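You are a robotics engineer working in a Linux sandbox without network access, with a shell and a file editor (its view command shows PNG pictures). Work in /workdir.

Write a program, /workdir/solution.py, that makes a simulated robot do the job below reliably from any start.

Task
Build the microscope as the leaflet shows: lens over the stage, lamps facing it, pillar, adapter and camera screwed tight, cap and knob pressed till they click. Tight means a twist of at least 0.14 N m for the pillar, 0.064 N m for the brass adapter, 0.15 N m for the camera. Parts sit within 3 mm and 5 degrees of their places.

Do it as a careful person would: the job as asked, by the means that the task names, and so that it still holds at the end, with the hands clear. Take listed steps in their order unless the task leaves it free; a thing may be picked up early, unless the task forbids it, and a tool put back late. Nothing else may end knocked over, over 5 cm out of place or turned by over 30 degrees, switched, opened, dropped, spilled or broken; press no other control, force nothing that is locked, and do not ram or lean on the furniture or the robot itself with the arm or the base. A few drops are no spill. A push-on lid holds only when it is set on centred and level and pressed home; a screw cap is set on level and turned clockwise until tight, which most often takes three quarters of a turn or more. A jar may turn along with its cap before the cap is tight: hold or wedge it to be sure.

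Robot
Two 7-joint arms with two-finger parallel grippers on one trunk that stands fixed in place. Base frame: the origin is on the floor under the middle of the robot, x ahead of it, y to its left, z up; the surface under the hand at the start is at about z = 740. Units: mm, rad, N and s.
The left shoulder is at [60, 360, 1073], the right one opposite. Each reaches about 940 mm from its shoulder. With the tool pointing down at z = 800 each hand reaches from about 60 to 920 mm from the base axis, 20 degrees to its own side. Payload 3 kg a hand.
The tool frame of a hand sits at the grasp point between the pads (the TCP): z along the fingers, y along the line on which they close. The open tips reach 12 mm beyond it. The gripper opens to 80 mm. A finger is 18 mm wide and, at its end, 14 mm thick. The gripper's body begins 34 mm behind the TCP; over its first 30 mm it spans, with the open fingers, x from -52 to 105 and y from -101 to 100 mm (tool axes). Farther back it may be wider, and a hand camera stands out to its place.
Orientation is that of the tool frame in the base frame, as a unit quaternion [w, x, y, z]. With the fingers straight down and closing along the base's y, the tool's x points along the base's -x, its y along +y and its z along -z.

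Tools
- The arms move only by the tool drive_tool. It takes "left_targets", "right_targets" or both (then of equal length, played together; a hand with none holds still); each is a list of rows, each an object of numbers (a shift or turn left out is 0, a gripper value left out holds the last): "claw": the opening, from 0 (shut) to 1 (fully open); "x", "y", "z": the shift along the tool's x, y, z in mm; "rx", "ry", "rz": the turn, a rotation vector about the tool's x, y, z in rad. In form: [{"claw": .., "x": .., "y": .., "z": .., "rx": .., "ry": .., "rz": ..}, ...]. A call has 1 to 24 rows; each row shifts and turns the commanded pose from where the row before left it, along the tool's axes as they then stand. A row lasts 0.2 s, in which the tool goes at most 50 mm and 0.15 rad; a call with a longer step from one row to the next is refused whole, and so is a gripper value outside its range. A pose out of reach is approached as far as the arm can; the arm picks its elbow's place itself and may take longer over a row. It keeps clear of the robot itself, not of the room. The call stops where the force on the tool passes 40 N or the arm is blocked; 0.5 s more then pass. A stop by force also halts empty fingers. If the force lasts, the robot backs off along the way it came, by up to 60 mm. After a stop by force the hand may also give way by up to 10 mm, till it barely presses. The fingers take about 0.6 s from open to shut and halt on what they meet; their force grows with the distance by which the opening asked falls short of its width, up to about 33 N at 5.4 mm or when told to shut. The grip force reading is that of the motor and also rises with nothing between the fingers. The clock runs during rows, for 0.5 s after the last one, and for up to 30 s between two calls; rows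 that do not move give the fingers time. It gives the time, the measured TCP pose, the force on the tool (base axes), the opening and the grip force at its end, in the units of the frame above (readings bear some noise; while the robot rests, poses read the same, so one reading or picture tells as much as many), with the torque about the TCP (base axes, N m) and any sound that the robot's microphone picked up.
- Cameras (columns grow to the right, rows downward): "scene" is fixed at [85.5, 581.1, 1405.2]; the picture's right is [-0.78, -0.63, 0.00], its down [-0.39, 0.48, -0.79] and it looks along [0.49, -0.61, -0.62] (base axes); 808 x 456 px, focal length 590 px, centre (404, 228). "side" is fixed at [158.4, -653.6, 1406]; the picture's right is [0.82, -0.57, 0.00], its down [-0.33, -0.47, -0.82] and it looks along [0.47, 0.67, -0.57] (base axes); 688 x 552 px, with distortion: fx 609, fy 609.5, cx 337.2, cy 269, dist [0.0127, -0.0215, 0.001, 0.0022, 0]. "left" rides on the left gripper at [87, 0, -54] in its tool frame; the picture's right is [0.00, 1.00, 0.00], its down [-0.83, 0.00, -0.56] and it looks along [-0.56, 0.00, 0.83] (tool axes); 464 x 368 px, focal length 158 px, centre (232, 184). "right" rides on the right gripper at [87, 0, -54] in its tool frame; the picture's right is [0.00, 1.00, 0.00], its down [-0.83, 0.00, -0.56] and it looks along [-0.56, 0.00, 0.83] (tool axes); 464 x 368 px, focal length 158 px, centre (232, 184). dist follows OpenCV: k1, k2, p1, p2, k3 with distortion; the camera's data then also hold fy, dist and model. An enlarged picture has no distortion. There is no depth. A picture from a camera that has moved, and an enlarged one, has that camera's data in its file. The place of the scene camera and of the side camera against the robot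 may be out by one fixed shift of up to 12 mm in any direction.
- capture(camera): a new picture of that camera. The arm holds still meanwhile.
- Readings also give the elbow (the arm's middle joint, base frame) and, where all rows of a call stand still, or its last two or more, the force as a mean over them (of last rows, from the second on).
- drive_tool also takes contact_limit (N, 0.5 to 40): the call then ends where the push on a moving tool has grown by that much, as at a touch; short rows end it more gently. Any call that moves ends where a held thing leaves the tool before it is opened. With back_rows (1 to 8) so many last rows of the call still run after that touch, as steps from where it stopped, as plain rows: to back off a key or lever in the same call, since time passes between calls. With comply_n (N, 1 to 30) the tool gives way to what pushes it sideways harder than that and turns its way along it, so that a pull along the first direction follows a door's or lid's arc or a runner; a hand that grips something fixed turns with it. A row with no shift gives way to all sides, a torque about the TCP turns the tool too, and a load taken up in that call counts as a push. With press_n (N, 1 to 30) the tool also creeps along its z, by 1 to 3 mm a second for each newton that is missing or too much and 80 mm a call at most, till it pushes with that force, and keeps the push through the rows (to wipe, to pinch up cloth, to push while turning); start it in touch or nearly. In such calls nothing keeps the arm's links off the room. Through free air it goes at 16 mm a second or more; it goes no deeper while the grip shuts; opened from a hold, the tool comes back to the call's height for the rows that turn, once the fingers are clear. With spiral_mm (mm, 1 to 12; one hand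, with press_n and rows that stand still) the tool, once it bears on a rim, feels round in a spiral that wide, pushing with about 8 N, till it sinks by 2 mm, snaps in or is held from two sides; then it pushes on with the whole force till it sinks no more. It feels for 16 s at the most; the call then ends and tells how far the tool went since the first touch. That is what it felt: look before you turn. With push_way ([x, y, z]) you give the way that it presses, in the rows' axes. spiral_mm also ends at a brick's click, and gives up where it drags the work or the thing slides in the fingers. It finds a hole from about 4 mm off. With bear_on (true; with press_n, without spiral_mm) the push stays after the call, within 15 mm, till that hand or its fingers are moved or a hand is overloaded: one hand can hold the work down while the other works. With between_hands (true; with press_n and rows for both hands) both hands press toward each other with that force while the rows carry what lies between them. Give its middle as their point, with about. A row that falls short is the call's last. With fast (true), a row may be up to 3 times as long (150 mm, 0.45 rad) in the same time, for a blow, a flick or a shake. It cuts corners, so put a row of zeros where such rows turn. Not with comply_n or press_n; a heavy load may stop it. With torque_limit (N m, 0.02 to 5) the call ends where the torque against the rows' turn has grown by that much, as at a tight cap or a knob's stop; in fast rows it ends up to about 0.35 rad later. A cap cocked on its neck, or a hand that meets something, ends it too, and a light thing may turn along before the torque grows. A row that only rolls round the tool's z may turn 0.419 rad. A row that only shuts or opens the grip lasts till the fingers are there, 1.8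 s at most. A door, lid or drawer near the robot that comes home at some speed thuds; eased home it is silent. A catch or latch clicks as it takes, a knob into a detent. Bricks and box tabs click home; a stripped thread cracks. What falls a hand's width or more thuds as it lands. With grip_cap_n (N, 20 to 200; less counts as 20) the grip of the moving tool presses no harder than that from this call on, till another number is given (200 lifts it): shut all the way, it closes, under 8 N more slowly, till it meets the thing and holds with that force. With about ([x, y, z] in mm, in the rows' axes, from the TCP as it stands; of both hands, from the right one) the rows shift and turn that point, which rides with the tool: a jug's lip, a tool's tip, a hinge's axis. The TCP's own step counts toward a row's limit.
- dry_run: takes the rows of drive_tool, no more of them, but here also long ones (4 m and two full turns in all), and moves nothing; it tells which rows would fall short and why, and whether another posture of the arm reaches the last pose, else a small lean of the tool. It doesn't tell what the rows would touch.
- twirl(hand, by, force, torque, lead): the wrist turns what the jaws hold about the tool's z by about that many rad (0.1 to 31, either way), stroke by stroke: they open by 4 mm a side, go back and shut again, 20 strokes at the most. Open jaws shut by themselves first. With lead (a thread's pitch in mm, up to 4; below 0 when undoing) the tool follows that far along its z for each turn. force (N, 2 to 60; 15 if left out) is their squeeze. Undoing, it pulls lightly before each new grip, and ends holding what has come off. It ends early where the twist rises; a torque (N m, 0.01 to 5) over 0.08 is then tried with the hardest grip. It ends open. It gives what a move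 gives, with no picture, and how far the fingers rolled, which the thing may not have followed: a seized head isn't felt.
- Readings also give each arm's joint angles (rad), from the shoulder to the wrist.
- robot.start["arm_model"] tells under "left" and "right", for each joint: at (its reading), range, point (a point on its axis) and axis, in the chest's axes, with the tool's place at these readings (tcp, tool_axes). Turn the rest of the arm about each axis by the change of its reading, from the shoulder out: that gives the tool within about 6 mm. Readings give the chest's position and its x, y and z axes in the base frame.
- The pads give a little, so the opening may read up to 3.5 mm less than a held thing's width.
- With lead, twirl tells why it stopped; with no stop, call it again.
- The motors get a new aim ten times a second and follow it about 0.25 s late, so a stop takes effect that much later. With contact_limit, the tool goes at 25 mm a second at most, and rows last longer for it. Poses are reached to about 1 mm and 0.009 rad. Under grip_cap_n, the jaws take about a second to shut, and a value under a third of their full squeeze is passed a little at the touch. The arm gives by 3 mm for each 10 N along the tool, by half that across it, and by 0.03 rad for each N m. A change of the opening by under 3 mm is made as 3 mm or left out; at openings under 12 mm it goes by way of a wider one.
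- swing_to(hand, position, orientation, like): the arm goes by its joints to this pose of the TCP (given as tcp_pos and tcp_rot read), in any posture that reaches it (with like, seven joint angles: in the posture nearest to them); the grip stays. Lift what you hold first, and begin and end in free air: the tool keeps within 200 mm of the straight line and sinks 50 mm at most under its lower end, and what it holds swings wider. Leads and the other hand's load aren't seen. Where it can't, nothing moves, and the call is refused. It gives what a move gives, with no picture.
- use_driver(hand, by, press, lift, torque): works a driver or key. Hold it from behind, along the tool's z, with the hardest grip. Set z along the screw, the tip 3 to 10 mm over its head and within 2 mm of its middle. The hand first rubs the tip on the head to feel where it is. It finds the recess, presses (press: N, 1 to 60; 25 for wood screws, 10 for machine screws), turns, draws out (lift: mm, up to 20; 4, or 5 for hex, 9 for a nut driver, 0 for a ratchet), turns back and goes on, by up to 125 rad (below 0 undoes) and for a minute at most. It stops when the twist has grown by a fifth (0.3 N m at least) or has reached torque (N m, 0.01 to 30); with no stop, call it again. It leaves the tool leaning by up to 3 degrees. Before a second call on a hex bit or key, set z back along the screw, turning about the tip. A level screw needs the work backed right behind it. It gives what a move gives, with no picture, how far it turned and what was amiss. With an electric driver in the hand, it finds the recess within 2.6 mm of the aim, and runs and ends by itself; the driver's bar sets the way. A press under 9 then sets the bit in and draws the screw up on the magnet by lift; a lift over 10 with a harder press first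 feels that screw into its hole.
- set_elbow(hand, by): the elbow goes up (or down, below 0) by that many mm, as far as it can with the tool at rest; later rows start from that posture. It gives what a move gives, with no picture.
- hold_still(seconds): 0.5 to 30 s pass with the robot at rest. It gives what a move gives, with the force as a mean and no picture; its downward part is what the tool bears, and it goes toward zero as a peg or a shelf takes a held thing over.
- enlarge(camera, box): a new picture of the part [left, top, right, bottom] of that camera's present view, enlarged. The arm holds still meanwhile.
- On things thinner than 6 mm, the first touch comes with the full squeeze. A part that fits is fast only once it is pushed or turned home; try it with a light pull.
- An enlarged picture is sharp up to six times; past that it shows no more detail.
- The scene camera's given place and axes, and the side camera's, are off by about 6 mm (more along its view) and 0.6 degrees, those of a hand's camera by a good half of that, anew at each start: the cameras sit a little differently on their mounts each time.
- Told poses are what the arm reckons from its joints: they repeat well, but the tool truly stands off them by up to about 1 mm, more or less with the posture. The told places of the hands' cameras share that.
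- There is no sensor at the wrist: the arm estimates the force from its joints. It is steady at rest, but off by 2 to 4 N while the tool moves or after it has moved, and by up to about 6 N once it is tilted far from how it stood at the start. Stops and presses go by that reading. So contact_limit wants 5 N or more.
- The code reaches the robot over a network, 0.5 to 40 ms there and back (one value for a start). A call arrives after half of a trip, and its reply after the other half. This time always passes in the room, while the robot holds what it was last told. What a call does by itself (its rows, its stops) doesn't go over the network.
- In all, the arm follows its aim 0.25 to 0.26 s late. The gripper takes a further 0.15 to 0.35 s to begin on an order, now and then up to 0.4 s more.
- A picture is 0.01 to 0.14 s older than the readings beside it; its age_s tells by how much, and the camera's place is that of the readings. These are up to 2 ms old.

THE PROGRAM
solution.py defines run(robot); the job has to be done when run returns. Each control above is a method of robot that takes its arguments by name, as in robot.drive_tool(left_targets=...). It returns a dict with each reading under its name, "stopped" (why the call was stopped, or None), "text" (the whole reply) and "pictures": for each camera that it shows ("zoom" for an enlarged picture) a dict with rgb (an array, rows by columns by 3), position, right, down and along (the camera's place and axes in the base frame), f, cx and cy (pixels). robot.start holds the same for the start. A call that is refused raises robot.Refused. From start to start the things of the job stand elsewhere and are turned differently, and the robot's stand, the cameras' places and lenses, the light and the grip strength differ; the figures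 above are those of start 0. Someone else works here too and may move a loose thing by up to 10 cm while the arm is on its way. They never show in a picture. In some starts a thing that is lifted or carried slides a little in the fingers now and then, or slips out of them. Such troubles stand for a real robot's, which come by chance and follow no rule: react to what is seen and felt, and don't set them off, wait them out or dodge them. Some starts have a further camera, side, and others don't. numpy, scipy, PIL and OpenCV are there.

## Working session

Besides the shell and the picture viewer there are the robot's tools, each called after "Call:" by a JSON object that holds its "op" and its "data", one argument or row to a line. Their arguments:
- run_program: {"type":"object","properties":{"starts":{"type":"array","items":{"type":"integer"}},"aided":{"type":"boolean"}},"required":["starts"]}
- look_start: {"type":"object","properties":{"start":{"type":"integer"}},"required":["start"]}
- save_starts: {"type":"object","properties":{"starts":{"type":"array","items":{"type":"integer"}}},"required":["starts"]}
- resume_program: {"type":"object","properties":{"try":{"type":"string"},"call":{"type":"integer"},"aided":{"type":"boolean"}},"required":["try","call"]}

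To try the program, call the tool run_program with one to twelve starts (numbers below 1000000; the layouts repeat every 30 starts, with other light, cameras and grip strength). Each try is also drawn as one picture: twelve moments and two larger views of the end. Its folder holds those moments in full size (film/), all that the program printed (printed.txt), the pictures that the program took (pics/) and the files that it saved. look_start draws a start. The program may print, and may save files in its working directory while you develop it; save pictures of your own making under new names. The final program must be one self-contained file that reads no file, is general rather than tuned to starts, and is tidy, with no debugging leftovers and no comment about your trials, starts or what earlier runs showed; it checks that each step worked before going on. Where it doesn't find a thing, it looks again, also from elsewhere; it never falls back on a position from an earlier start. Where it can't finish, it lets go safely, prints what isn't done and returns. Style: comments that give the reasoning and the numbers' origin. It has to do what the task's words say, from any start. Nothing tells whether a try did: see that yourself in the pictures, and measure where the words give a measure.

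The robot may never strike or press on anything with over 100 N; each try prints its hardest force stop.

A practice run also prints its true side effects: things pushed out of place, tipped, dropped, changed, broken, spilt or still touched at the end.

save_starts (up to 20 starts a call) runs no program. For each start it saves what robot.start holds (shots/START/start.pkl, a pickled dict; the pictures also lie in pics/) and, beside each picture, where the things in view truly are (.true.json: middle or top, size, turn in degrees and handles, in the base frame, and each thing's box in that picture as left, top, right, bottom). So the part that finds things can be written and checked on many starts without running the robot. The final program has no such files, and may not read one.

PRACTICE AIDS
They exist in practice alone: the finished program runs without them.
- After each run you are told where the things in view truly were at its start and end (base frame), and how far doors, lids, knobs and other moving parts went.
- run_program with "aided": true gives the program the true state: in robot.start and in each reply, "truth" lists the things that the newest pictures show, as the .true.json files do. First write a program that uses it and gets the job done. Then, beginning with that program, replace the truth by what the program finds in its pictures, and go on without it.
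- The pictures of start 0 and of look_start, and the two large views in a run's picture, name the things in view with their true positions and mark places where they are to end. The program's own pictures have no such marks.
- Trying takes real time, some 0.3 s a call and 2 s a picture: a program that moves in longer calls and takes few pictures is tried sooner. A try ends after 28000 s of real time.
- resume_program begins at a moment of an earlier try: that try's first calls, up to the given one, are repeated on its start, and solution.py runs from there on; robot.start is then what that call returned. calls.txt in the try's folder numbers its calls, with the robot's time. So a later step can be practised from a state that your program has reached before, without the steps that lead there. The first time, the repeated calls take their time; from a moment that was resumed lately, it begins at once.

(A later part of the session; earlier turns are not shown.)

```bash
cd /workdir; ls; wc -l src/*.py dev/*.py; cat src/a_*.py src/b_*.py
```

```text
dev
pics
runs
shots
solution.py
src
start0
    77 src/a_geom.py
   269 src/b_solids.py
    98 src/c_parts.py
   275 src/d_vision.py
    93 src/e_arm.py
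   274 src/f_hand.py
    77 src/g_look.py
   147 src/h_bench.py
    97 src/i_scout.py
   106 src/j_grips.py
   147 src/k_handle.py
   278 src/l_steps.py
    48 src/m_run.py
    32 dev/data.py
    73 dev/ex.py
    47 dev/ey.py
    42 dev/ez.py
    68 dev/fit0.py
    68 dev/fit1.py
    23 dev/k1.py
     3 dev/load.py
    14 dev/m1.py
    30 dev/m2.py
    12 dev/m3.py
    33 dev/m4.py
    33 dev/m5.py
    32 dev/mont.py
    53 dev/plan.py
    34 dev/rec.py
     9 dev/tr.py
  2592 total
import functools
import heapq
import itertools
import math
import re

import cv2
import numpy as np
from scipy.spatial.transform import Rotation

# ----------------------------------------------------------------------------
# Geometry. Poses are 4 x 4 matrices; lengths are mm, angles rad unless named.
# ----------------------------------------------------------------------------

X, Y, Z = np.eye(3)
DEG = math.pi / 180


def unit(v):
    v = np.asarray(v, float)
    return v / np.maximum(np.linalg.norm(v, axis=-1, keepdims=True), 1e-12)


def turn(vector):
    """Rotation matrix of a rotation vector."""
    return cv2.Rodrigues(np.asarray(vector, float))[0]


def turn_vector(matrix):
    return Rotation.from_matrix(matrix).as_rotvec()


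def pose(position=(0, 0, 0), rotation=None):
    out = np.eye(4)
    out[:3, 3] = position
    if rotation is not None:
        out[:3, :3] = rotation
    return out


def inverse(t):
    return pose(-t[:3, :3].T @ t[:3, 3], t[:3, :3].T)


def apply(t, points):
    return np.asarray(points, float) @ t[:3, :3].T + t[:3, 3]


def shifted(t, shift):
    """The pose moved by a vector given in the base's axes."""
    return pose(t[:3, 3] + shift, t[:3, :3])


def angle_between(a, b):
    return math.acos(float(np.clip(unit(a) @ unit(b), -1, 1)))


def shortest_turn(a, b):
    """The least rotation that takes direction a to direction b."""
    axis = np.cross(a, b)
    if np.linalg.norm(axis) < 1e-9:
        axis = np.cross(a, X if abs(unit(a)[0]) < 0.9 else Y)
    return turn(unit(axis) * angle_between(a, b))


def wrap(angle, period=2 * math.pi):
    return (angle + period / 2) % period - period / 2


def heading(v):
    return math.atan2(v[1], v[0])


def pose_gap(a, b):
    """Distance and angle between two poses."""
    return (float(np.linalg.norm(a[:3, 3] - b[:3, 3])),
            float(np.linalg.norm(turn_vector(a[:3, :3].T @ b[:3, :3]))))
# ----------------------------------------------------------------------------
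# Solids. One description of each part serves the picture search (coloured
# surface points), the fine fit (edges) and the clearance checks (distance).
# ----------------------------------------------------------------------------

SKIN = 0.25  # solids are shrunk by this for sight lines, so that they don't hide their own edges
HOUSING = 20.0  # sight lines end this far from the camera, outside its own housing


def slab(origin, ray, low, high):
    """Stretch of each ray (0 at the origin, 1 at its end) between two parallel planes."""
    ray = np.where(np.abs(ray) < 1e-9, 1e-9, ray)
    a, b = (low - origin) / ray, (high - origin) / ray
    return np.minimum(a, b), np.maximum(a, b)


def circle(count):
    a = (np.arange(count) + 0.5) * 2 * math.pi / count
    return np.stack([np.cos(a), np.sin(a), 0 * a], 1)


def spread(low, high, step):
    count = max(1, round((high - low) / step))
    return low + (np.arange(count) + 0.5) * (high - low) / count


def ticks(low, high, step):
    return np.linspace(low, high, math.ceil((high - low) / step) + 1)


def edge_rows(point, tangent, normal_a, normal_b, fillet):
    """Edge samples as rows: point, tangent, the two faces' normals, fillet radius.

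    Of a rounded edge the fillet's centre line is kept, from which the outline
    follows for any direction of view.
    """
    point, tangent, normal_a, normal_b = np.broadcast_arrays(point, tangent, normal_a, normal_b)
    return np.column_stack([point - fillet * (normal_a + normal_b), tangent, normal_a, normal_b,
                            np.full(len(point), float(fillet))])


class Cylinder:
    """A cylinder along its frame's z; with a bore, a tube."""

    def __init__(self, diameter, z0, z1, colour, bore=0.0, fillet=0.0, frame=None, top=None):
        self.r, self.z0, self.z1, self.bore = diameter / 2, z0, z1, bore / 2
        self.colour, self.top, self.fillet = colour, top or colour, fillet
        self.frame = np.eye(4) if frame is None else frame
        self.back = inverse(self.frame)

    def edges(self, eye, step):
        rows = []
        for radius, side, fillet in ((self.r, 1, self.fillet), (self.bore, -1, 0.0)):
            if radius:
                out = circle(max(16, round(2 * math.pi * round(radius) / step)))
                for z, face in ((self.z0, -Z), (self.z1, Z)):
                    rows.append(edge_rows(out * radius + z * Z, np.cross(Z, out), side * out, face, fillet))
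        reach = math.hypot(eye[0], eye[1])
        if reach > self.r * 1.05:
            z = spread(0, 1, step / max(1, round(self.z1 - self.z0)))
            z = self.z0 + self.fillet + z * (self.z1 - self.z0 - 2 * self.fillet)
            for side in (1, -1):
                a = heading(eye) + side * math.acos(self.r / reach)
                out = np.array([math.cos(a), math.sin(a), 0])
                lean = 0.01 * unit([eye[0], eye[1], 0])
                rows.append(edge_rows(out * self.r + z[:, None] * Z, Z, out + lean, out - lean, 0.0))
        return np.vstack(rows)

    def entry(self, origin, ray):
        """Where along each ray (0 to 1) it enters the solid; infinite where it doesn't."""
        t0, t1 = slab(origin[:, 2], ray[:, 2], self.z0 + SKIN, self.z1 - SKIN)
        o, d = origin[:, :2], ray[:, :2]
        a = np.maximum((d * d).sum(1), 1e-9)
        b = (o * d).sum(1) / a
        radius = self.r - SKIN - 0.3 * self.fillet
        root = b * b - ((o * o).sum(1) - radius ** 2) / a
        half = np.sqrt(np.maximum(root, 0))
        t0 = np.maximum(np.maximum(t0, -b - half), 0)
        t1 = np.minimum(np.minimum(t1, -b + half), 1)
        hit = (root > 0) & (t1 > t0)
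        if self.bore:
            widest = np.maximum(np.linalg.norm(o + t0[:, None] * d, axis=1),
                                np.linalg.norm(o + t1[:, None] * d, axis=1))
            hit &= widest > self.bore + SKIN
        return np.where(hit, t0, np.inf)

    def distance(self, p):
        radial = np.hypot(p[..., 0], p[..., 1])
        a = np.maximum(radial - self.r, self.bore - radial) if self.bore else radial - self.r
        b = np.maximum(self.z0 - p[..., 2], p[..., 2] - self.z1)
        return np.hypot(np.maximum(a, 0), np.maximum(b, 0)) + np.minimum(np.maximum(a, b), 0)

    def surface(self, step):
        """Patches as (points, normals, area of each, colour)."""
        out = circle(max(8, round(2 * math.pi * self.r / step)))
        z = spread(self.z0, self.z1, step)
        side = (out[None] * self.r + z[:, None, None] * Z).reshape(-1, 3)
        patches = [(side, np.tile(out, (len(z), 1)),
                    2 * math.pi * self.r * (self.z1 - self.z0) / len(side), self.colour)]
        ring = np.vstack([circle(max(4, round(2 * math.pi * r / step))) * r
                          for r in spread(self.bore, self.r, step)])
        area = math.pi * (self.r ** 2 - self.bore ** 2) / len(ring)
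        for z, face, colour in ((self.z0, -Z, self.colour), (self.z1, Z, self.top)):
            patches.append((ring + z * Z, np.tile(face, (len(ring), 1)), area, colour))
        return patches

    def shell(self, step):
        """Points on the surface, the rims among them."""
        out = circle(max(8, round(2 * math.pi * self.r / step)))
        return (out[None] * self.r + ticks(self.z0, self.z1, step)[:, None, None] * Z).reshape(-1, 3)


class Box:
    """A box given by its spans; with a hole, a square tube along z."""

    def __init__(self, xs, ys, zs, colour, fillet=0.0, hole=0.0, corner=0.0, frame=None):
        spans = np.array([xs, ys, zs], float)
        self.half = (spans[:, 1] - spans[:, 0]) / 2
        self.colour, self.fillet, self.hole, self.corner = colour, fillet, hole / 2, corner
        self.frame = (np.eye(4) if frame is None else frame) @ pose(spans.mean(1))
        self.back = inverse(self.frame)

    def edges(self, eye, step):
        rows, axes = [], np.eye(3)
        for k in range(3):
            if k == 2 and self.corner:
                continue
            i, j = (k + 1) % 3, (k + 2) % 3
            length = self.half[k] - max(self.fillet, self.corner)
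            along = spread(-1, 1, step / max(1, round(length)))[:, None] * length * axes[k]
            for a in (axes[i], -axes[i]):
                for b in (axes[j], -axes[j]):
                    rows.append(edge_rows(along + (a + b) * self.half, axes[k], a, b, self.fillet))
        if self.hole:
            for out in (X, Y, -X, -Y):
                along = spread(-0.8, 0.8, 0.4)[:, None] * self.hole * np.cross(Z, out)
                rows.append(edge_rows(along + out * self.hole + self.half[2] * Z, np.cross(Z, out), -out, Z, 0.0))
        return np.vstack(rows)

    def entry(self, origin, ray):
        half = self.half - SKIN - 0.3 * self.fillet
        t0, t1 = slab(origin.T, ray.T, -half[:, None], half[:, None])
        t0, t1 = functools.reduce(np.maximum, t0, 0.0), functools.reduce(np.minimum, t1, 1.0)
        return np.where(t1 > t0, t0, np.inf)

    def distance(self, p):
        d = np.abs(p) - self.half
        return np.linalg.norm(np.maximum(d, 0), axis=-1) + np.minimum(d.max(-1), 0)

    def surface(self, step):
        patches, axes = [], np.eye(3)
        for k in range(3):
            i, j = (k + 1) % 3, (k + 2) % 3
            grid = (spread(-self.half[i], self.half[i], step)[:, None, None] * axes[i]
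                    + spread(-self.half[j], self.half[j], step)[None, :, None] * axes[j]).reshape(-1, 3)
            area = 4 * self.half[i] * self.half[j] / len(grid)
            for face in (axes[k], -axes[k]):
                patches.append((grid + face * self.half, np.tile(face, (len(grid), 1)), area, self.colour))
        return patches

    def shell(self, step):
        """Points on the surface, the edges and corners among them."""
        grid = np.stack(np.meshgrid(*[ticks(-h, h, step) for h in self.half]), -1).reshape(-1, 3)
        return grid[self.distance(grid) > -1e-6]


class Model:
    """A rigid body made of solids. Marks are circles (centre, diameter) on its top or, at z = 0, its underside."""

    def __init__(self, solids, marks=(), round_=False, alike=()):
        self.solids, self.marks, self.round = solids, marks, round_
        self.alike = [np.eye(3), *alike]  # turns about its middle after which it looks the same
        size = max(float(np.ptp(s.shell(100.0), axis=0).max()) for s in solids)
        self.shell = np.vstack([apply(s.frame, s.shell(max(6.0, size / 25))) for s in solids])
        self.low, self.high = self.shell.min(0), self.shell.max(0)
        self.middle = (self.low + self.high) / 2
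        self.radius = float(np.linalg.norm(self.shell - self.middle, axis=1).max())

    def distance(self, points):
        return np.min([s.distance(apply(s.back, points)) for s in self.solids], axis=0)

    def hides(self, points, eye):
        return np.isfinite(self.entries(points, eye - points - HOUSING * unit(eye - points))).any(0)

    def entries(self, origins, rays):
        return np.array([s.entry(apply(s.back, origins), rays @ s.frame[:3, :3]) for s in self.solids])

    def twist(self, a, b):
        """The angle between two attitudes, as far as it shows."""
        if self.round:
            return min(angle_between(a[:, 2], b @ same[:, 2]) for same in self.alike)
        return math.acos(min(1.0, max(np.trace(a.T @ b @ same) - 1 for same in self.alike) / 2 + 1e-9))

    def alike_poses(self, a, b, shift=2.0, angle=0.1):
        return (np.linalg.norm(apply(a, self.middle) - apply(b, self.middle)) < shift
                and self.twist(a[:3, :3], b[:3, :3]) < angle)

    def changed(self, at, change):
        """The pose after three shifts and three turns about the middle, in the base's axes."""
        middle = apply(at, self.middle)
        return pose(middle + change[:3], turn(change[3:6])) @ shifted(at, -middle)

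    def samples(self):
        """Some 200 patches of the outer surface: points, normals, areas and colours."""
        step = math.sqrt(sum(len(p) * a for s in self.solids for p, _, a, _ in s.surface(self.radius)) / 220)
        patches = [(apply(s.frame, p), n @ s.frame[:3, :3].T, np.full(len(p), a), np.full(len(p), c))
                   for s in self.solids for p, n, a, c in s.surface(step)]
        columns = [np.concatenate(column) for column in zip(*patches)]
        outer = self.distance(columns[0] + 0.3 * columns[1]) > 0.1
        return [column[outer] for column in columns]

    def edges(self, eye, step):
        """Edge samples for an eye: points, tangents, which of them show, and which are outline."""
        rows = []
        for s in self.solids:
            e = s.edges(apply(s.back, eye), step)
            e[:, :12] = (e[:, :12].reshape(-1, 3) @ s.frame[:3, :3].T).reshape(-1, 12)
            e[:, :3] += s.frame[:3, 3]
            rows.append(e)
        for centre, diameter in self.marks:
            out = circle(max(12, round(math.pi * round(diameter) / step)))
            face = Z if centre[2] else -Z
            rows.append(edge_rows(out * diameter / 2 + centre, np.cross(Z, out), face, face, 0.0))
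        e = np.vstack(rows)
        point, tangent, a, b, fillet = e[:, :3], e[:, 3:6], e[:, 6:9], e[:, 9:12], e[:, 12]
        sight = unit(eye - point)
        faces_a, faces_b = (a * sight).sum(1) > 0, (b * sight).sum(1) > 0
        outline = faces_a != faces_b
        across = unit(np.cross(tangent, sight))
        across *= np.sign((across * (a + b)).sum(1))[:, None]
        point = point + fillet[:, None] * np.where(outline[:, None], across, unit(a + b))
        # Inside the outline a rounded edge is only a soft shade and can't be measured.
        shows = (outline | (faces_a & (fillet < 0.7))) & ~self.hides(point, eye)
        return point, tangent, shows, outline


class Thing:
    """A model at a pose in the base frame; the pose is None while it is not known."""

    def __init__(self, name, model, at=None, margin=0.0):
        self.name, self.model, self.pose, self.margin = name, model, at, margin
        self.astray = False  # it is known not to be at that pose any more

    @property
    def middle(self):
        return apply(self.pose, self.model.middle)

    def distance(self, points, horizon):
        """Distance of each point less the thing's margin; exact only up to the horizon."""
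        local = apply(inverse(self.pose), points)
        out = np.maximum(self.model.low - local, local - self.model.high).max(-1)
        near = out < horizon
        if near.any():
            out[near] = self.model.distance(local[near])
        return out - self.margin


def hidden(points, eye, things):
    """Which points are out of the eye's sight behind any of the things."""
    out = np.zeros(len(points), bool)
    ray = points - eye
    for thing in things:
        share = np.clip(ray @ (thing.middle - eye) / (ray * ray).sum(1), 0, 1)
        near = ~out & (np.linalg.norm(eye + share[:, None] * ray - thing.middle, axis=1) < thing.model.radius + 1)
        if near.any():
            back = inverse(thing.pose)
            out[near] = thing.model.hides(apply(back, points[near]), apply(back, eye))
    return out
```

```bash
cd /workdir; cat src/c_*.py
```

```text
# ----------------------------------------------------------------------------
# The kit, the bench and the hand. Sizes were measured in enlarged pictures from
# the hand cameras. A part's origin is the middle of its underside, z its axis
# as it is built in. The foot's origin is the middle of the stage on its top
# face, with x toward the pillar.
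# ----------------------------------------------------------------------------

# LIGHT is white, grey and bare metal alike; MIXED is print and clutter of any colour.
BLACK, LIGHT, RED, GOLD, BLUE, BOARD, MAT, MIXED = range(8)

BOARD_TOP, TABLE_TOP = -16.0, -24.0  # in the foot's frame
PILLAR_X, SOCKET_Y, SHAFT = 90.0, 60.0, (-48.5, 54.0)
PILLAR_PEG = (113.0, 130.0, BOARD_TOP)  # where the board has a peg to stand the pillar on
RING_TOP = 15.5  # of the focus arm's big ring, on which the lens hangs by its collar
ACROSS = turn(X * 90 * DEG)

FOOT = Model(
    [Box((-67, 123), (-75, 75), (-16, 0), LIGHT, fillet=1.0, corner=10),
     Cylinder(37.7, 0, 4, BLACK, fillet=0.5, frame=pose((PILLAR_X, 0, 0))),
     Cylinder(10, 3, 15.6, LIGHT, fillet=0.8, frame=pose((PILLAR_X, 0, 0))),
     Cylinder(5.9, 0, 11, LIGHT, fillet=1.0, frame=pose((*SHAFT, 0)))]
    + [Box((-11, 11), (y - 11, y + 11), (0, 15), BLACK, fillet=0.4, hole=10.8) for y in (SOCKET_Y, -SOCKET_Y)],
    marks=[((0, 0, 0.01), 59)])
# The work board with the disc's pedestal, its lettering, the sleeve's peg, the knob's pin and two lamp holders.
WORK_BOARD = Model(
    [Box((-137, 163), (-310, 310), (TABLE_TOP, BOARD_TOP), BOARD),
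     Cylinder(40, BOARD_TOP, BOARD_TOP + 8, BOARD, frame=pose((-87, 140, 0))),
     Box((-129, -110), (-88, 88), (TABLE_TOP, BOARD_TOP + 0.05), MIXED),
     Cylinder(25, BOARD_TOP, BOARD_TOP + 11, BOARD, frame=pose((113, 215, 0))),
     Cylinder(7, BOARD_TOP, BOARD_TOP + 10, BOARD, frame=pose((-100, 240, 0)))]
    + [Box((-98, -76), (y - 11, y + 11), (BOARD_TOP, BOARD_TOP + 15), BOARD) for y in (-135, -215)])
# The table with the grey underlay and, to the right, the leads, plugs and phones that have nothing to do with the job.
TABLE = Model(
    [Box((-180, 480), (-1100, 428), (-60, TABLE_TOP), MAT),
     Box((-152, 226), (-230, 168), (-60, TABLE_TOP + 0.05), MIXED),
     Box((68, 262), (-1100, -352), (-60, TABLE_TOP + 4), MIXED),
     Box((222, 262), (-1100, -361), (-60, TABLE_TOP + 8), MIXED),
     Box((305, 480), (-1100, -345), (-60, TABLE_TOP + 70), MIXED)])
# An A3 sheet that leans back; its origin is the middle of its lower edge.
LEAN = pose((0, 0, 4), turn(Y * 29 * DEG))
LEAFLET = Model([Box((0, 1.5), (-210, 210), (0, 297), MIXED, frame=LEAN)])
# What the searches for the foot and the leaflet match: each with the ground around it.
FOOT_ON_BOARD = Model(FOOT.solids + WORK_BOARD.solids[:1])
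LEAFLET_ON_MAT = Model([Box((0, 1), (-210, 210), (0, 45), LIGHT, frame=LEAN), Box((-22, 0), (-210, 210), (-1, 0), MAT),
                        Box((-22, 20), (-250, -215), (-1, 0), MAT), Box((-22, 20), (215, 250), (-1, 0), MAT)])

DISC = Model([Cylinder(58, 0, 11, BLACK, fillet=0.8)], [((0, 0, 11), 50), ((0, 0, 11), 28)], round_=True)
KNOB = Model([Cylinder(21.7, 0, 16.8, BLACK, fillet=0.8), Cylinder(16, 16.6, 17, LIGHT)], [((0, 0, 0), 6.5)], round_=True)
PILLAR = Model([Cylinder(25, 0, 170, LIGHT, fillet=1.0), Cylinder(16, 169, 178, LIGHT, fillet=1.0)], round_=True)
SLEEVE = Model([Cylinder(36, 0, 70, BLACK, bore=25.9, fillet=0.5)], round_=True, alike=[turn(X * math.pi)])
CAP = Model([Cylinder(30, 0, 14, RED, fillet=1.6)], [((0, 0, 0), 16.4)], round_=True)
LENS = Model([Cylinder(39.8, 0, 55, BLACK, fillet=0.8), Cylinder(50, 55, 67, LIGHT, fillet=0.6),
              Cylinder(25, 67, 73, LIGHT), Cylinder(20, 72.7, 73.1, BLACK)], round_=True)
ADAPTER = Model([Cylinder(34, 0, 30, GOLD, fillet=0.8), Cylinder(25, 30, 36, GOLD)],
                [((0, 0, 36), 18), ((0, 0, 0), 25.5)], round_=True)
CAMERA = Model([Box((-22, 22), (-22, 22), (10, 46), BLUE, fillet=2.5), Cylinder(34, 0, 10, BLACK, fillet=0.5)],
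               alike=[turn(Z * k * 90 * DEG) for k in (1, 2, 3)])
# The lamp's head looks along its x and down.
LAMP = Model([Box((-8.75, 8.75), (-8.75, 8.75), (13.5, 61), BLACK, fillet=1.5),
              Box((-4.9, 4.9), (-4.9, 4.9), (0, 13.5), LIGHT),
              Cylinder(17, -19, 0, LIGHT, fillet=0.3, frame=pose((19.6, 0, 42.3), turn(Y * 124.6 * DEG)))])
# The focus arm's origin is under its collar; the big ring lies toward -x.
FOCUS_ARM = Model([Cylinder(42, 0, 33.5, LIGHT, bore=26, fillet=0.6),
                   Cylinder(56, 0, RING_TOP, LIGHT, bore=41, fillet=0.6, frame=pose((-PILLAR_X, 0, 0))),
                   Box((-47.5, -15), (-13, 13), (0, 30), LIGHT, fillet=1.5),
                   Box((-67, -40), (-13, 13), (0, 14), LIGHT, fillet=0.5),
                   Cylinder(21.5, -26, 26, BLACK, fillet=0.6, frame=pose((-36, 0, 16), ACROSS))])

FULL_OPENING = 80.0
TIP = 12.0  # how far the fingers reach beyond the TCP
EYE = np.array([87.0, 0.0, -54.0])  # the hand camera in the tool frame


@functools.lru_cache(maxsize=None)
def hand_shape(opening):
    """The hand in the tool frame: its model, and points on it, each with the room that it wants around it.

    The pads are known exactly and have to go close to things; the farther back a piece, the rougher its shape.
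    """
    def fingers(xs, inner, outer, zs):
        return [Box(xs, sorted((side * (opening / 2 + inner), side * (opening / 2 + outer))), zs, LIGHT)
                for side in (1, -1)]

    stalk = pose((30, 0, -95), turn(Y * 65 * DEG))
    pieces = [(fingers((-9, 9), 0, 14, (-7, TIP)), 4.5, 0.0),
              (fingers((-10, 10), 1, 18, (-22, -7)) + fingers((-10.5, 10.5), 3, 21, (-34, -22)), 8, 0.5),
              ([Box((-18, 18), (-102, 102), (-112, -34), LIGHT), Box((-52, -18), (-16, 16), (-82, -45), LIGHT),
                Box((75, 112), (-12, 12), (-83, -50), BLACK), Cylinder(18, 0, 56, BLACK, frame=stalk)], 13, 3.0),
              ([Cylinder(62, -112, -92, LIGHT), Cylinder(90, -200, -107, LIGHT),
                Box((-35, 35), (-92, 0), (-158, -112), LIGHT), Box((-12, 12), (0, 105), (-127, -112), LIGHT)], 20, 6.0)]
    shells = [(apply(s.frame, s.shell(step)), room) for solids, step, room in pieces for s in solids]
    return (Model([s for solids, _, _ in pieces for s in solids]), np.vstack([p for p, _ in shells]),
            np.concatenate([np.full(len(p), room) for p, room in shells]))


def tool_axes(yaw, tilt=0.0):
    """Fingers down. At yaw 0 they close along y with the camera on the robot's side; tilt lowers the camera."""
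    return turn(Z * yaw) @ np.diag([-1.0, 1.0, -1.0]) @ turn(-Y * tilt)
```

```bash
cd /workdir; cat src/d_*.py src/e_*.py
```

```text
# ----------------------------------------------------------------------------
# Pictures
# ----------------------------------------------------------------------------

# The materials as Gaussians in log(red / green), log(blue / green) and log(brightness against the white foot):
# colour, mean, spread. Glossy black and bare metal mirror the blue board, and the board has deep shadows.
MATERIALS = [
    (BOARD, (-0.56, 0.40, -0.38), (0.05, 0.035, 0.22)), (MAT, (-0.48, -0.16, -0.65), (0.06, 0.045, 0.3)),
    (BOARD, (-0.53, 0.40, -0.95), (0.08, 0.055, 0.3)),
    (BLACK, (-0.04, 0.06, -1.50), (0.06, 0.06, 0.33)), (BLACK, (-0.20, 0.15, -1.70), (0.12, 0.12, 0.28)),
    (LIGHT, (-0.01, 0.02, -0.25), (0.045, 0.05, 0.3)), (LIGHT, (-0.20, 0.16, -0.35), (0.11, 0.1, 0.22)),
    (BLUE, (-0.70, 0.73, -0.55), (0.22, 0.11, 0.35)), (BLUE, (-0.42, 0.55, -0.45), (0.08, 0.08, 0.3)),
    (RED, (1.05, -0.05, -0.40), (0.25, 0.12, 0.45)), (RED, (0.60, 0.12, -0.90), (0.25, 0.13, 0.4)),
    (GOLD, (0.12, -1.08, -0.60), (0.2, 0.25, 0.6))]


def camera_pose(picture):
    axes = np.column_stack([picture["right"], picture["down"], picture["along"]])
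    return pose(picture["position"], Rotation.from_matrix(axes).as_matrix())


class View:
    """A hand camera's picture, with the arms as they stood when it was taken."""

    def __init__(self, picture, hand):
        self.hand, self.told, self.rgb = hand, camera_pose(picture), picture["rgb"]
        self.f, self.centre = picture["f"], np.array([picture["cx"], picture["cy"]]) - 0.5
        self.size = np.array(self.rgb.shape[1::-1])
        self.arms = hand.body() + hand.other.body()
        self.smooth = cv2.GaussianBlur(self.rgb.astype(np.float32), (0, 0), 0.9)
        self.layers = {}

    @property
    def pose(self):
        return self.told @ self.hand.mount

    @property
    def eye(self):
        return self.pose[:3, 3]

    def project(self, points):
        """Pixels and depths."""
        local = apply(inverse(self.pose), points)
        depth = np.maximum(local[..., 2:], 1.0)
        return self.centre + self.f * local[..., :2] / depth, depth[..., 0]

    def inside(self, pixels, border=0):
        return ((pixels > border) & (pixels < self.size - 1 - border)).all(-1)

    def chances(self):
        """For every second pixel, the chance of each colour. The board and the mat serve as grey cards."""
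        logs = np.log(self.smooth[::2, ::2] + 3.5)
        hues = np.dstack([logs[..., 0] - logs[..., 1], logs[..., 2] - logs[..., 1], logs.max(2)])
        cards = [hues - np.float32(mean) for _, mean, _ in MATERIALS[:2]]
        cards = np.vstack([card[np.hypot(card[..., 0], card[..., 1]) < 0.15] for card in cards])
        if len(cards) > 0.05 * hues[..., 0].size:
            self.hand.cast = np.median(cards, axis=0)
        likelihoods = np.zeros((MIXED, *hues.shape[:2]), np.float32)
        for colour, mean, spread in MATERIALS:
            offs = (hues - np.float32(self.hand.cast + mean)) / np.float32(spread)
            likelihoods[colour] += np.exp(-0.5 * np.einsum("ijk,ijk->ij", offs, offs)) / np.prod(spread)
        chances = likelihoods / (likelihoods.sum(0) + 1.0)  # 1 stands for all the colours that are none of these
        chances[[BLACK, LIGHT]] += 0.15 * chances[[LIGHT, BLACK]]  # glare makes black light, and shade white dark
        return chances

    def _layer(self, thing):
        """The thing's distance and colour along the ray of every fourth pixel; kept while it stays in place."""
        if thing not in self.layers or not np.array_equal(self.layers[thing][0], thing.pose):
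            grid = np.dstack(np.meshgrid(*[np.arange(0, n, 4) for n in self.size]))
            back = inverse(thing.pose)
            rays = unit(np.dstack([(grid - self.centre) / self.f, np.ones(grid.shape[:2])]))
            rays, eye = rays @ (back @ self.pose)[:3, :3].T, apply(back, self.eye)
            near = np.linalg.norm(np.cross(rays, thing.model.middle - eye), axis=2) < thing.model.radius
            entries = thing.model.entries(eye + HOUSING * rays[near], 2000 * rays[near])
            distance, colour = np.full(near.shape, np.inf, np.float32), np.full(near.shape, MIXED)
            distance[near] = HOUSING + 2000 * entries.min(0)
            colour[near] = np.array([solid.colour for solid in thing.model.solids])[entries.argmin(0)]
            self.layers[thing] = thing.pose.copy(), distance, colour
        return self.layers[thing][1:]

    def gains(self, scenery):
        """For every second pixel: how much better each colour explains it than the scenery does (a log ratio),
        and how far the scenery is. Where an arm is in the way, that distance is 0."""
        def grown(mask, by):
            mask = cv2.resize(mask.astype(np.uint8), self.chances.shape[:0:-1], interpolation=cv2.INTER_NEAREST)
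            return cv2.dilate(mask, np.ones((by, by), np.uint8))

        arms = np.min([self._layer(thing)[0] for thing in self.arms], axis=0)
        distance, explained = np.full(arms.shape, np.inf, np.float32), 0.25
        if scenery:
            distances, colours = map(np.array, zip(*map(self._layer, scenery)))
            distance, colours = distances.min(0), np.take_along_axis(colours, distances.argmin(0)[None], 0)[0]
            rivals = [*self.chances, np.maximum(self.chances[LIGHT], 0.2)]
            explained = np.max([grown(colours == colour, 3) * rival for colour, rival in enumerate(rivals)], axis=0)
        distance = cv2.resize(distance, self.chances.shape[:0:-1], interpolation=cv2.INTER_NEAREST)
        distance[grown(arms < 140, 7) > 0] = 0  # the own fingers, blurred and only roughly modelled
        distance[grown(np.isfinite(arms) & (arms >= 140), 1) > 0] = 0
        return np.log((self.chances + 0.05) / (explained + 0.05)).astype(np.float32), distance

    def edges_near(self, thing, scenery, reach):
        """For the thing's edges in sight, the picture's edges within reach (mm) of them.

        Gives the points; for each the direction in which a shift shows, the gap in mm
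        along it, and how clear the edge is (0 to 1); and which points are outline.
        """
        step = max(1.5, thing.model.radius / 25)
        points, tangents, shows, outline = thing.model.edges(apply(inverse(thing.pose), self.eye), step)
        points, tangents = apply(thing.pose, points), tangents @ thing.pose[:3, :3].T
        pixels, depth = self.project(points)
        shows &= self.inside(pixels, 4)
        shows[shows] = ~hidden(points[shows], self.eye, [t for t in scenery + self.arms if t is not thing])
        points, pixels, scale = points[shows], pixels[shows], self.f / depth[shows]
        if not len(points):
            return points, points, scale, scale, outline[shows]
        along = unit(self.project(points + 0.1 * tangents[shows])[0] - pixels)
        across = along[:, ::-1] * [-1, 1]
        half = int(np.clip(math.ceil(reach * np.median(scale)), 2, 40))
        offsets = np.arange(-half - 2, half + 3)
        grid = (pixels[:, None, None] + np.arange(-2, 3)[:, None, None] * along[:, None, None]
                + offsets[:, None] * across[:, None, None]).astype(np.float32).reshape(len(points), -1, 2)
        profile = cv2.remap(self.smooth, grid, None, cv2.INTER_LINEAR, borderMode=cv2.BORDER_REPLICATE)
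        profile = profile.reshape(len(points), 5, -1, 3).mean(1)
        slope = np.linalg.norm(profile[:, 2:] - profile[:, :-2], axis=2) / 2
        before, here, after = slope[:, :-2], slope[:, 1:-1], slope[:, 2:]
        # Grain grows with the brightness, so an edge is judged against that.
        level = here / (1.2 + 0.02 * profile[:, 2:-2].mean(2))
        merit = (here >= before) * (here >= after) * np.sqrt(np.minimum(level, 6))
        merit *= np.exp(-(offsets[2:-2] / half) ** 2)
        pick = np.arange(len(points)), merit.argmax(1)
        a, b, c = before[pick], here[pick], after[pick]
        found = pick[1] - half + np.clip(0.5 * (a - c) / np.minimum(a - 2 * b + c, -1e-6), -0.5, 0.5)
        clarity = np.clip((level[pick] - 0.6) / 1.4, 0, 1) * (merit[pick] > 0)
        ways = np.column_stack([across, -(across * (pixels - self.centre)).sum(1) / self.f]) @ self.pose[:3, :3].T
        return points, ways, found / scale, clarity, outline[shows]


POSTURE_ERROR = 0.5   # by how much an arm's told pose differs from posture to posture
EDGE_ERROR = 0.14     # of a thing's place in one picture; its samples are not independent
FINE = (1.8, 1.2, 0.9, 0.7)  # how far edges are sought in the last rounds of a fit


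def fit_edges(thing, views, scenery, spread=(3, 3, 3, 0.15, 0.15, 0.15), reaches=(2.5, *FINE), calibrate=False):
    """Move the thing till its edges meet those in the views (Gauss-Newton with robust weights).

    The spread (three shifts, three turns) tells how far it is likely to be off. Each view may be shifted by its arm's
    error. With calibrate, the mounts of the cameras are found as well. Gives the share of the edges that were met,
    and their number in a view.
    """
    hands = sorted({view.hand for view in views}, key=lambda hand: hand.side) if calibrate else []
    sigmas = np.r_[spread, [POSTURE_ERROR] * 3 * len(views), np.repeat((4, 0.01) * len(hands), 3)]
    state, first = np.zeros(len(sigmas)), thing.pose
    mounts = [hand.mount for hand in hands]
    for reach in reaches:
        rows, gaps, clarities = [], [], []
        for i, view in enumerate(views):
            shift, told = slice(6 + 3 * i, 9 + 3 * i), view.told
            view.told = shifted(told, state[shift])
            points, ways, gap, clarity, _ = view.edges_near(thing, scenery, reach)
            row = np.zeros((len(points), len(state)))
            row[:, :6], row[:, shift] = np.hstack([ways, np.cross(points - thing.middle, ways)]), -ways
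            if calibrate:
                column = len(state) - 6 * (len(hands) - hands.index(view.hand))
                levers = np.cross(points - view.eye, ways)
                row[:, column:column + 6] = -np.hstack([ways @ view.pose[:3, :3], levers @ view.pose[:3, :3]])
            view.told = told
            rows.append(row)
            gaps.append(gap)
            clarities.append(clarity)
        weights = np.concatenate([clarity / max(len(clarity), 60) for clarity in clarities]) / EDGE_ERROR ** 2
        rows, gaps = np.vstack(rows), np.concatenate(gaps)
        step = np.zeros(len(state))
        for width in (1.0, 0.6, 0.45, 0.45):
            trust = weights / (1 + ((rows @ step - gaps) / (width * reach)) ** 2) ** 2
            step = np.linalg.solve(rows.T @ (rows * trust[:, None]) + np.diag(sigmas ** -2.0),
                                   rows.T @ (trust * gaps) - state / sigmas ** 2)
        state += step
        thing.pose = thing.model.changed(first, state)
        for hand, mount, change in zip(hands, mounts, state[6 + 3 * len(views):].reshape(-1, 6)):
            hand.mount = mount @ pose(change[:3], turn(change[3:]))
    met = np.concatenate(clarities) * np.exp(-((rows @ step - gaps) / (0.8 * reaches[-1])) ** 2)
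    return float(met.sum() / max(len(met), 20)), len(met) / len(views)


class Evidence:
    """What a set of views says about where a thing may be, given the rest of the scenery."""

    def __init__(self, views, scenery):
        self.maps = {view: view.gains(scenery) for view in views}

    def _sample(self, view, points):
        """The points' pixels in the view's maps, whether they are in sight, and the ways to the eye."""
        pixels, depth = view.project(points)
        seen = view.inside(pixels, 1) & (depth > 1)
        column, row = np.moveaxis(np.where(seen[..., None], pixels / 2 + 0.5, 0).astype(int), -1, 0)
        rays = view.eye - points
        length = np.sqrt(np.einsum("...i,...i", rays, rays))
        return row, column, seen & (self.maps[view][1][row, column] > length - 12), rays / length[..., None]

    def at_points(self, points):
        """Each colour's mean gain over the views that see a point."""
        total, count = np.zeros((MIXED, *points.shape[:-1]), np.float32), np.full(points.shape[:-1], 0.7, np.float32)
        for view, (gains, _) in self.maps.items():
            row, column, seen, _ = self._sample(view, points)
            total += gains[:, row, column] * seen
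            count += seen
        return total / count

    def judge(self, model, near):
        """A function that gives poses near the given one their merit: the mean gain over the model's outline
        and over the views that show it, scaled so that a full match on a plain ground is about 1."""
        points, normals, areas, colours = model.samples
        shares = {view: self._sample(view, apply(near, points))[2].mean() for view in self.maps}
        views = {view: areas * ~model.hides(points + 0.5 * normals, apply(inverse(near), view.eye))
                 for view, share in shares.items() if share > 0.4 * max(shares.values())}
        full = 0.75 * areas.sum() * (0.3 + len(views))  # the mean outline is a quarter of the surface; the most gain is 3

        def merit(poses):
            rotations = poses[:, :3, :3].transpose(0, 2, 1)
            placed, facing, total = points @ rotations + poses[:, None, :3, 3], normals @ rotations, np.zeros(len(poses))
            for view, open_areas in views.items():
                row, column, seen, rays = self._sample(view, placed)
                gains = self.maps[view][0][colours, row, column]
                shown = open_areas * seen * np.maximum(np.einsum("...i,...i", facing, rays), 0)
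                total += (shown * np.minimum(gains, 1.6 * gains)).sum(1)  # a wrong colour tells more than a right one
            return total / full

        return merit

    def merit(self, model, at):
        return float(self.judge(model, at)(at[None])[0])


def climb(score, start, middle, spread, random, rounds=6, crowd=90):
    """The best pose near the start and its score (cross-entropy method). Spread: three shifts and three turns."""
    pivot = apply(start, middle)
    mean, spread, best = np.zeros(6), np.array(spread, float), (-math.inf, start)
    for _ in range(rounds):
        changes = mean + spread * np.vstack([np.zeros(6), random.normal(size=(crowd, 6))])
        poses = np.tile(np.eye(4), (len(changes), 1, 1))
        poses[:, :3, :3] = Rotation.from_rotvec(changes[:, 3:]).as_matrix() @ start[:3, :3]
        poses[:, :3, 3] = pivot + changes[:, :3] - poses[:, :3, :3] @ middle
        scores = score(poses)
        elite = np.argsort(-scores)[:crowd // 8]
        mean, spread = changes[elite].mean(0), 0.3 * spread + 0.7 * changes[elite].std(0)
        best = max(best, (scores[elite[0]], poses[elite[0]]), key=lambda entry: entry[0])
    return best


def sweep(evidence, model, attitudes, box, floor, step, count):
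    """Try the model in each attitude all over a box (low and high x, y), resting on the floor, a function
    of points. Gives the poses that do best, no two alike."""
    points, _, areas, colours = model.samples
    border = math.ceil(model.radius / step) + 1
    xs, ys = (np.arange(low - border * step, high + (border + 1) * step, step) for low, high in zip(*box))
    ground = np.dstack(np.meshgrid(xs, ys, indexing="ij"))
    ground = np.dstack([ground, floor(ground)])
    lifts = [np.append(a[:2] @ -model.middle, -(model.shell @ a[2]).min()) for a in attitudes]
    cells = [np.round((points @ a.T + lift) / step).astype(int) for a, lift in zip(attitudes, lifts)]
    levels = np.arange(max(cell[:, 2].max() for cell in cells) + 1) * step
    volume = evidence.at_points((ground + levels[:, None, None, None] * Z).astype(np.float32))
    nx, ny = len(xs) - 2 * border, len(ys) - 2 * border
    scores = np.zeros((len(attitudes), nx, ny), np.float32)
    for layer, cell in zip(scores, cells):
        for (i, j, k), area, colour in zip(cell + [border, border, 0], areas.tolist(), colours):
            layer += area * volume[colour, k, i:i + nx, j:j + ny]
    found = []
    for _ in range(count):
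        a, i, j = np.unravel_index(scores.argmax(), scores.shape)
        found.append(pose(ground[i + border, j + border] + lifts[a], attitudes[a]))
        alike = [model.twist(attitudes[a], other) < 0.6 for other in attitudes]
        around = np.s_[max(i - border, 0):i + border, max(j - border, 0):j + border]
        scores[(alike, *around)] = -np.inf
        scores[(slice(None), *around)] *= 0.94  # so that other places get their turn, too
    return found
# ----------------------------------------------------------------------------
# Arm kinematics, for many postures at once, from the robot's own arm model.
# ----------------------------------------------------------------------------

REST_POSTURE = np.array([0.15, 0.25, 0.1, 1.95, 0.0, 1.0, 0.0])  # elbow up, as the robot stands at the start
EASE = np.array([0.5, 0.3, 1.0, 0.1, 0.3, 0.3, 0.0])  # how much each joint is wanted near that posture
JOINT_MARGIN = 0.1  # kept from the joints' ends, where the robot starts to fall short of its rows
STRETCHED = 0.65    # elbow angle under which the arm is nearly straight and stops following


class Arm:
    def __init__(self, model, chest):
        self.at, self.limits = np.array(model["at"]), np.array(model["range"])
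        self.points = apply(chest, model["point"])
        self.axes = unit(model["axis"]) @ chest[:3, :3].T
        self.tool = chest @ pose(model["tcp"], Rotation.from_matrix(np.transpose(model["tool_axes"])).as_matrix())
        self.cross = np.array([np.cross(np.eye(3), axis) for axis in self.axes])
        self.low, self.high = self.limits[:, 0] + JOINT_MARGIN, self.limits[:, 1] - JOINT_MARGIN
        self.low[3] = STRETCHED

    def forward(self, q):
        """For rows of joint angles: the tool's poses, and each joint's point and axis."""
        rotation, shift = np.tile(np.eye(3), (len(q), 1, 1)), np.zeros((len(q), 3))
        points, axes = np.zeros((2, len(q), 7, 3))
        for i, k in enumerate(self.cross):
            points[:, i], axes[:, i] = rotation @ self.points[i] + shift, rotation @ self.axes[i]
            a = (q[:, i] - self.at[i])[:, None, None]
            rotation = rotation @ (np.eye(3) + np.sin(a) * k + (1 - np.cos(a)) * (k @ k))
            shift = points[:, i] - rotation @ self.points[i]
        tools = np.tile(np.eye(4), (len(q), 1, 1))
        tools[:, :3, :3], tools[:, :3, 3] = rotation @ self.tool[:3, :3], rotation @ self.tool[:3, 3] + shift
        return tools, points, axes

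    def _step(self, q, goals, pull):
        """One least-squares step toward the goals (in metres and rad), and the error before it."""
        tools, points, axes = self.forward(q)
        jacobian = np.concatenate([np.cross(axes, tools[:, None, :3, 3] - points) / 400, axes], 2)
        error = np.hstack([(goals[:, :3, 3] - tools[:, :3, 3]) / 400,
                           turn_vector(goals[:, :3, :3] @ tools[:, :3, :3].transpose(0, 2, 1))])
        wanted = error - np.einsum("nij,ni->nj", jacobian, pull)
        gram = jacobian.transpose(0, 2, 1) @ jacobian + 1e-3 * np.eye(6)
        step = pull + (jacobian @ np.linalg.solve(gram, wanted[..., None]))[..., 0]
        return step / np.maximum(1, np.abs(step).max(1, keepdims=True) / 0.5), np.linalg.norm(error, axis=1)

    def solve(self, goals):
        """For each goal a list of postures that reach it, the most relaxed first."""
        rolls = (0.0, 1.3, -1.3)  # of the forearm: tools that point sideways need it turned
        goals = np.repeat(np.asarray(goals), len(rolls), 0)
        q = np.tile(REST_POSTURE, (len(goals), 1))
        q[:, 4] = np.tile(rolls, len(goals) // len(rolls))
        tools, _, axes = self.forward(q)
        swung = np.cross(tools[:, :3, 0], goals[:, :3, 0]) + np.cross(tools[:, :3, 1], goals[:, :3, 1])
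        kept = (tools[:, :3, :2] * goals[:, :3, :2]).sum((1, 2))
        q[:, 6] += np.arctan2((swung * axes[:, 6]).sum(1), kept)
        for i in range(26):
            pull = (REST_POSTURE - q) * EASE * (0.25 if i < 20 else 0)
            step, error = self._step(q, goals, pull)
            q += step
            q[:, :6] = np.clip(q[:, :6], self.low[:6], self.high[:6])
        q[:, 6] = (q[:, 6] - self.low[6]) % (2 * math.pi) + self.low[6]
        good = (error < 2e-3) & (q[:, 6] < self.high[6])
        out = []
        for rows, fits in zip(q.reshape(-1, len(rolls), 7), good.reshape(-1, len(rolls))):
            rows = sorted(rows[fits], key=self.strain)
            out.append([r for i, r in enumerate(rows) if all(np.abs(r - o).max() > 0.2 for o in rows[:i])])
        return out

    def strain(self, q):
        """Grows with the distance from the rest posture and toward the joints' ends."""
        room = np.minimum(q - self.low, self.high - q)
        return float(0.1 * (EASE * (q - REST_POSTURE) ** 2).sum() + (np.maximum(0.35 - room, 0) / 0.35).sum())

    def follow(self, q, goals):
        """The postures in which the robot passes the poses by rows (it moves its joints least), or None."""
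        out = []
        for goal in goals:
            for _ in range(12):
                step, error = self._step(q[None], goal[None], np.zeros((1, 7)))
                if error[0] < 1e-3:
                    break
                q = np.clip(q + step[0], self.low - JOINT_MARGIN / 2, self.high + JOINT_MARGIN / 2)
            else:
                return None
            out.append(q)
        return np.array(out)

    def links(self, q):
        """Balls that cover the arm from the middle of the upper arm to the wrist: centres for each row, and radii."""
        _, points, _ = self.forward(q)
        shoulder, elbow, wrist, flange = points[:, 0], points[:, 3], points[:, 4], points[:, 6]
        centres = ([shoulder + s * (elbow - shoulder) for s in (0.5, 0.75)]
                   + [elbow + s * (wrist - elbow) for s in (0, 0.2, 0.4, 0.6, 0.8, 1)] + [flange])
        return np.stack(centres, 1), np.array([80, 80, 85, 80, 80, 85, 90, 85, 65.0])
```

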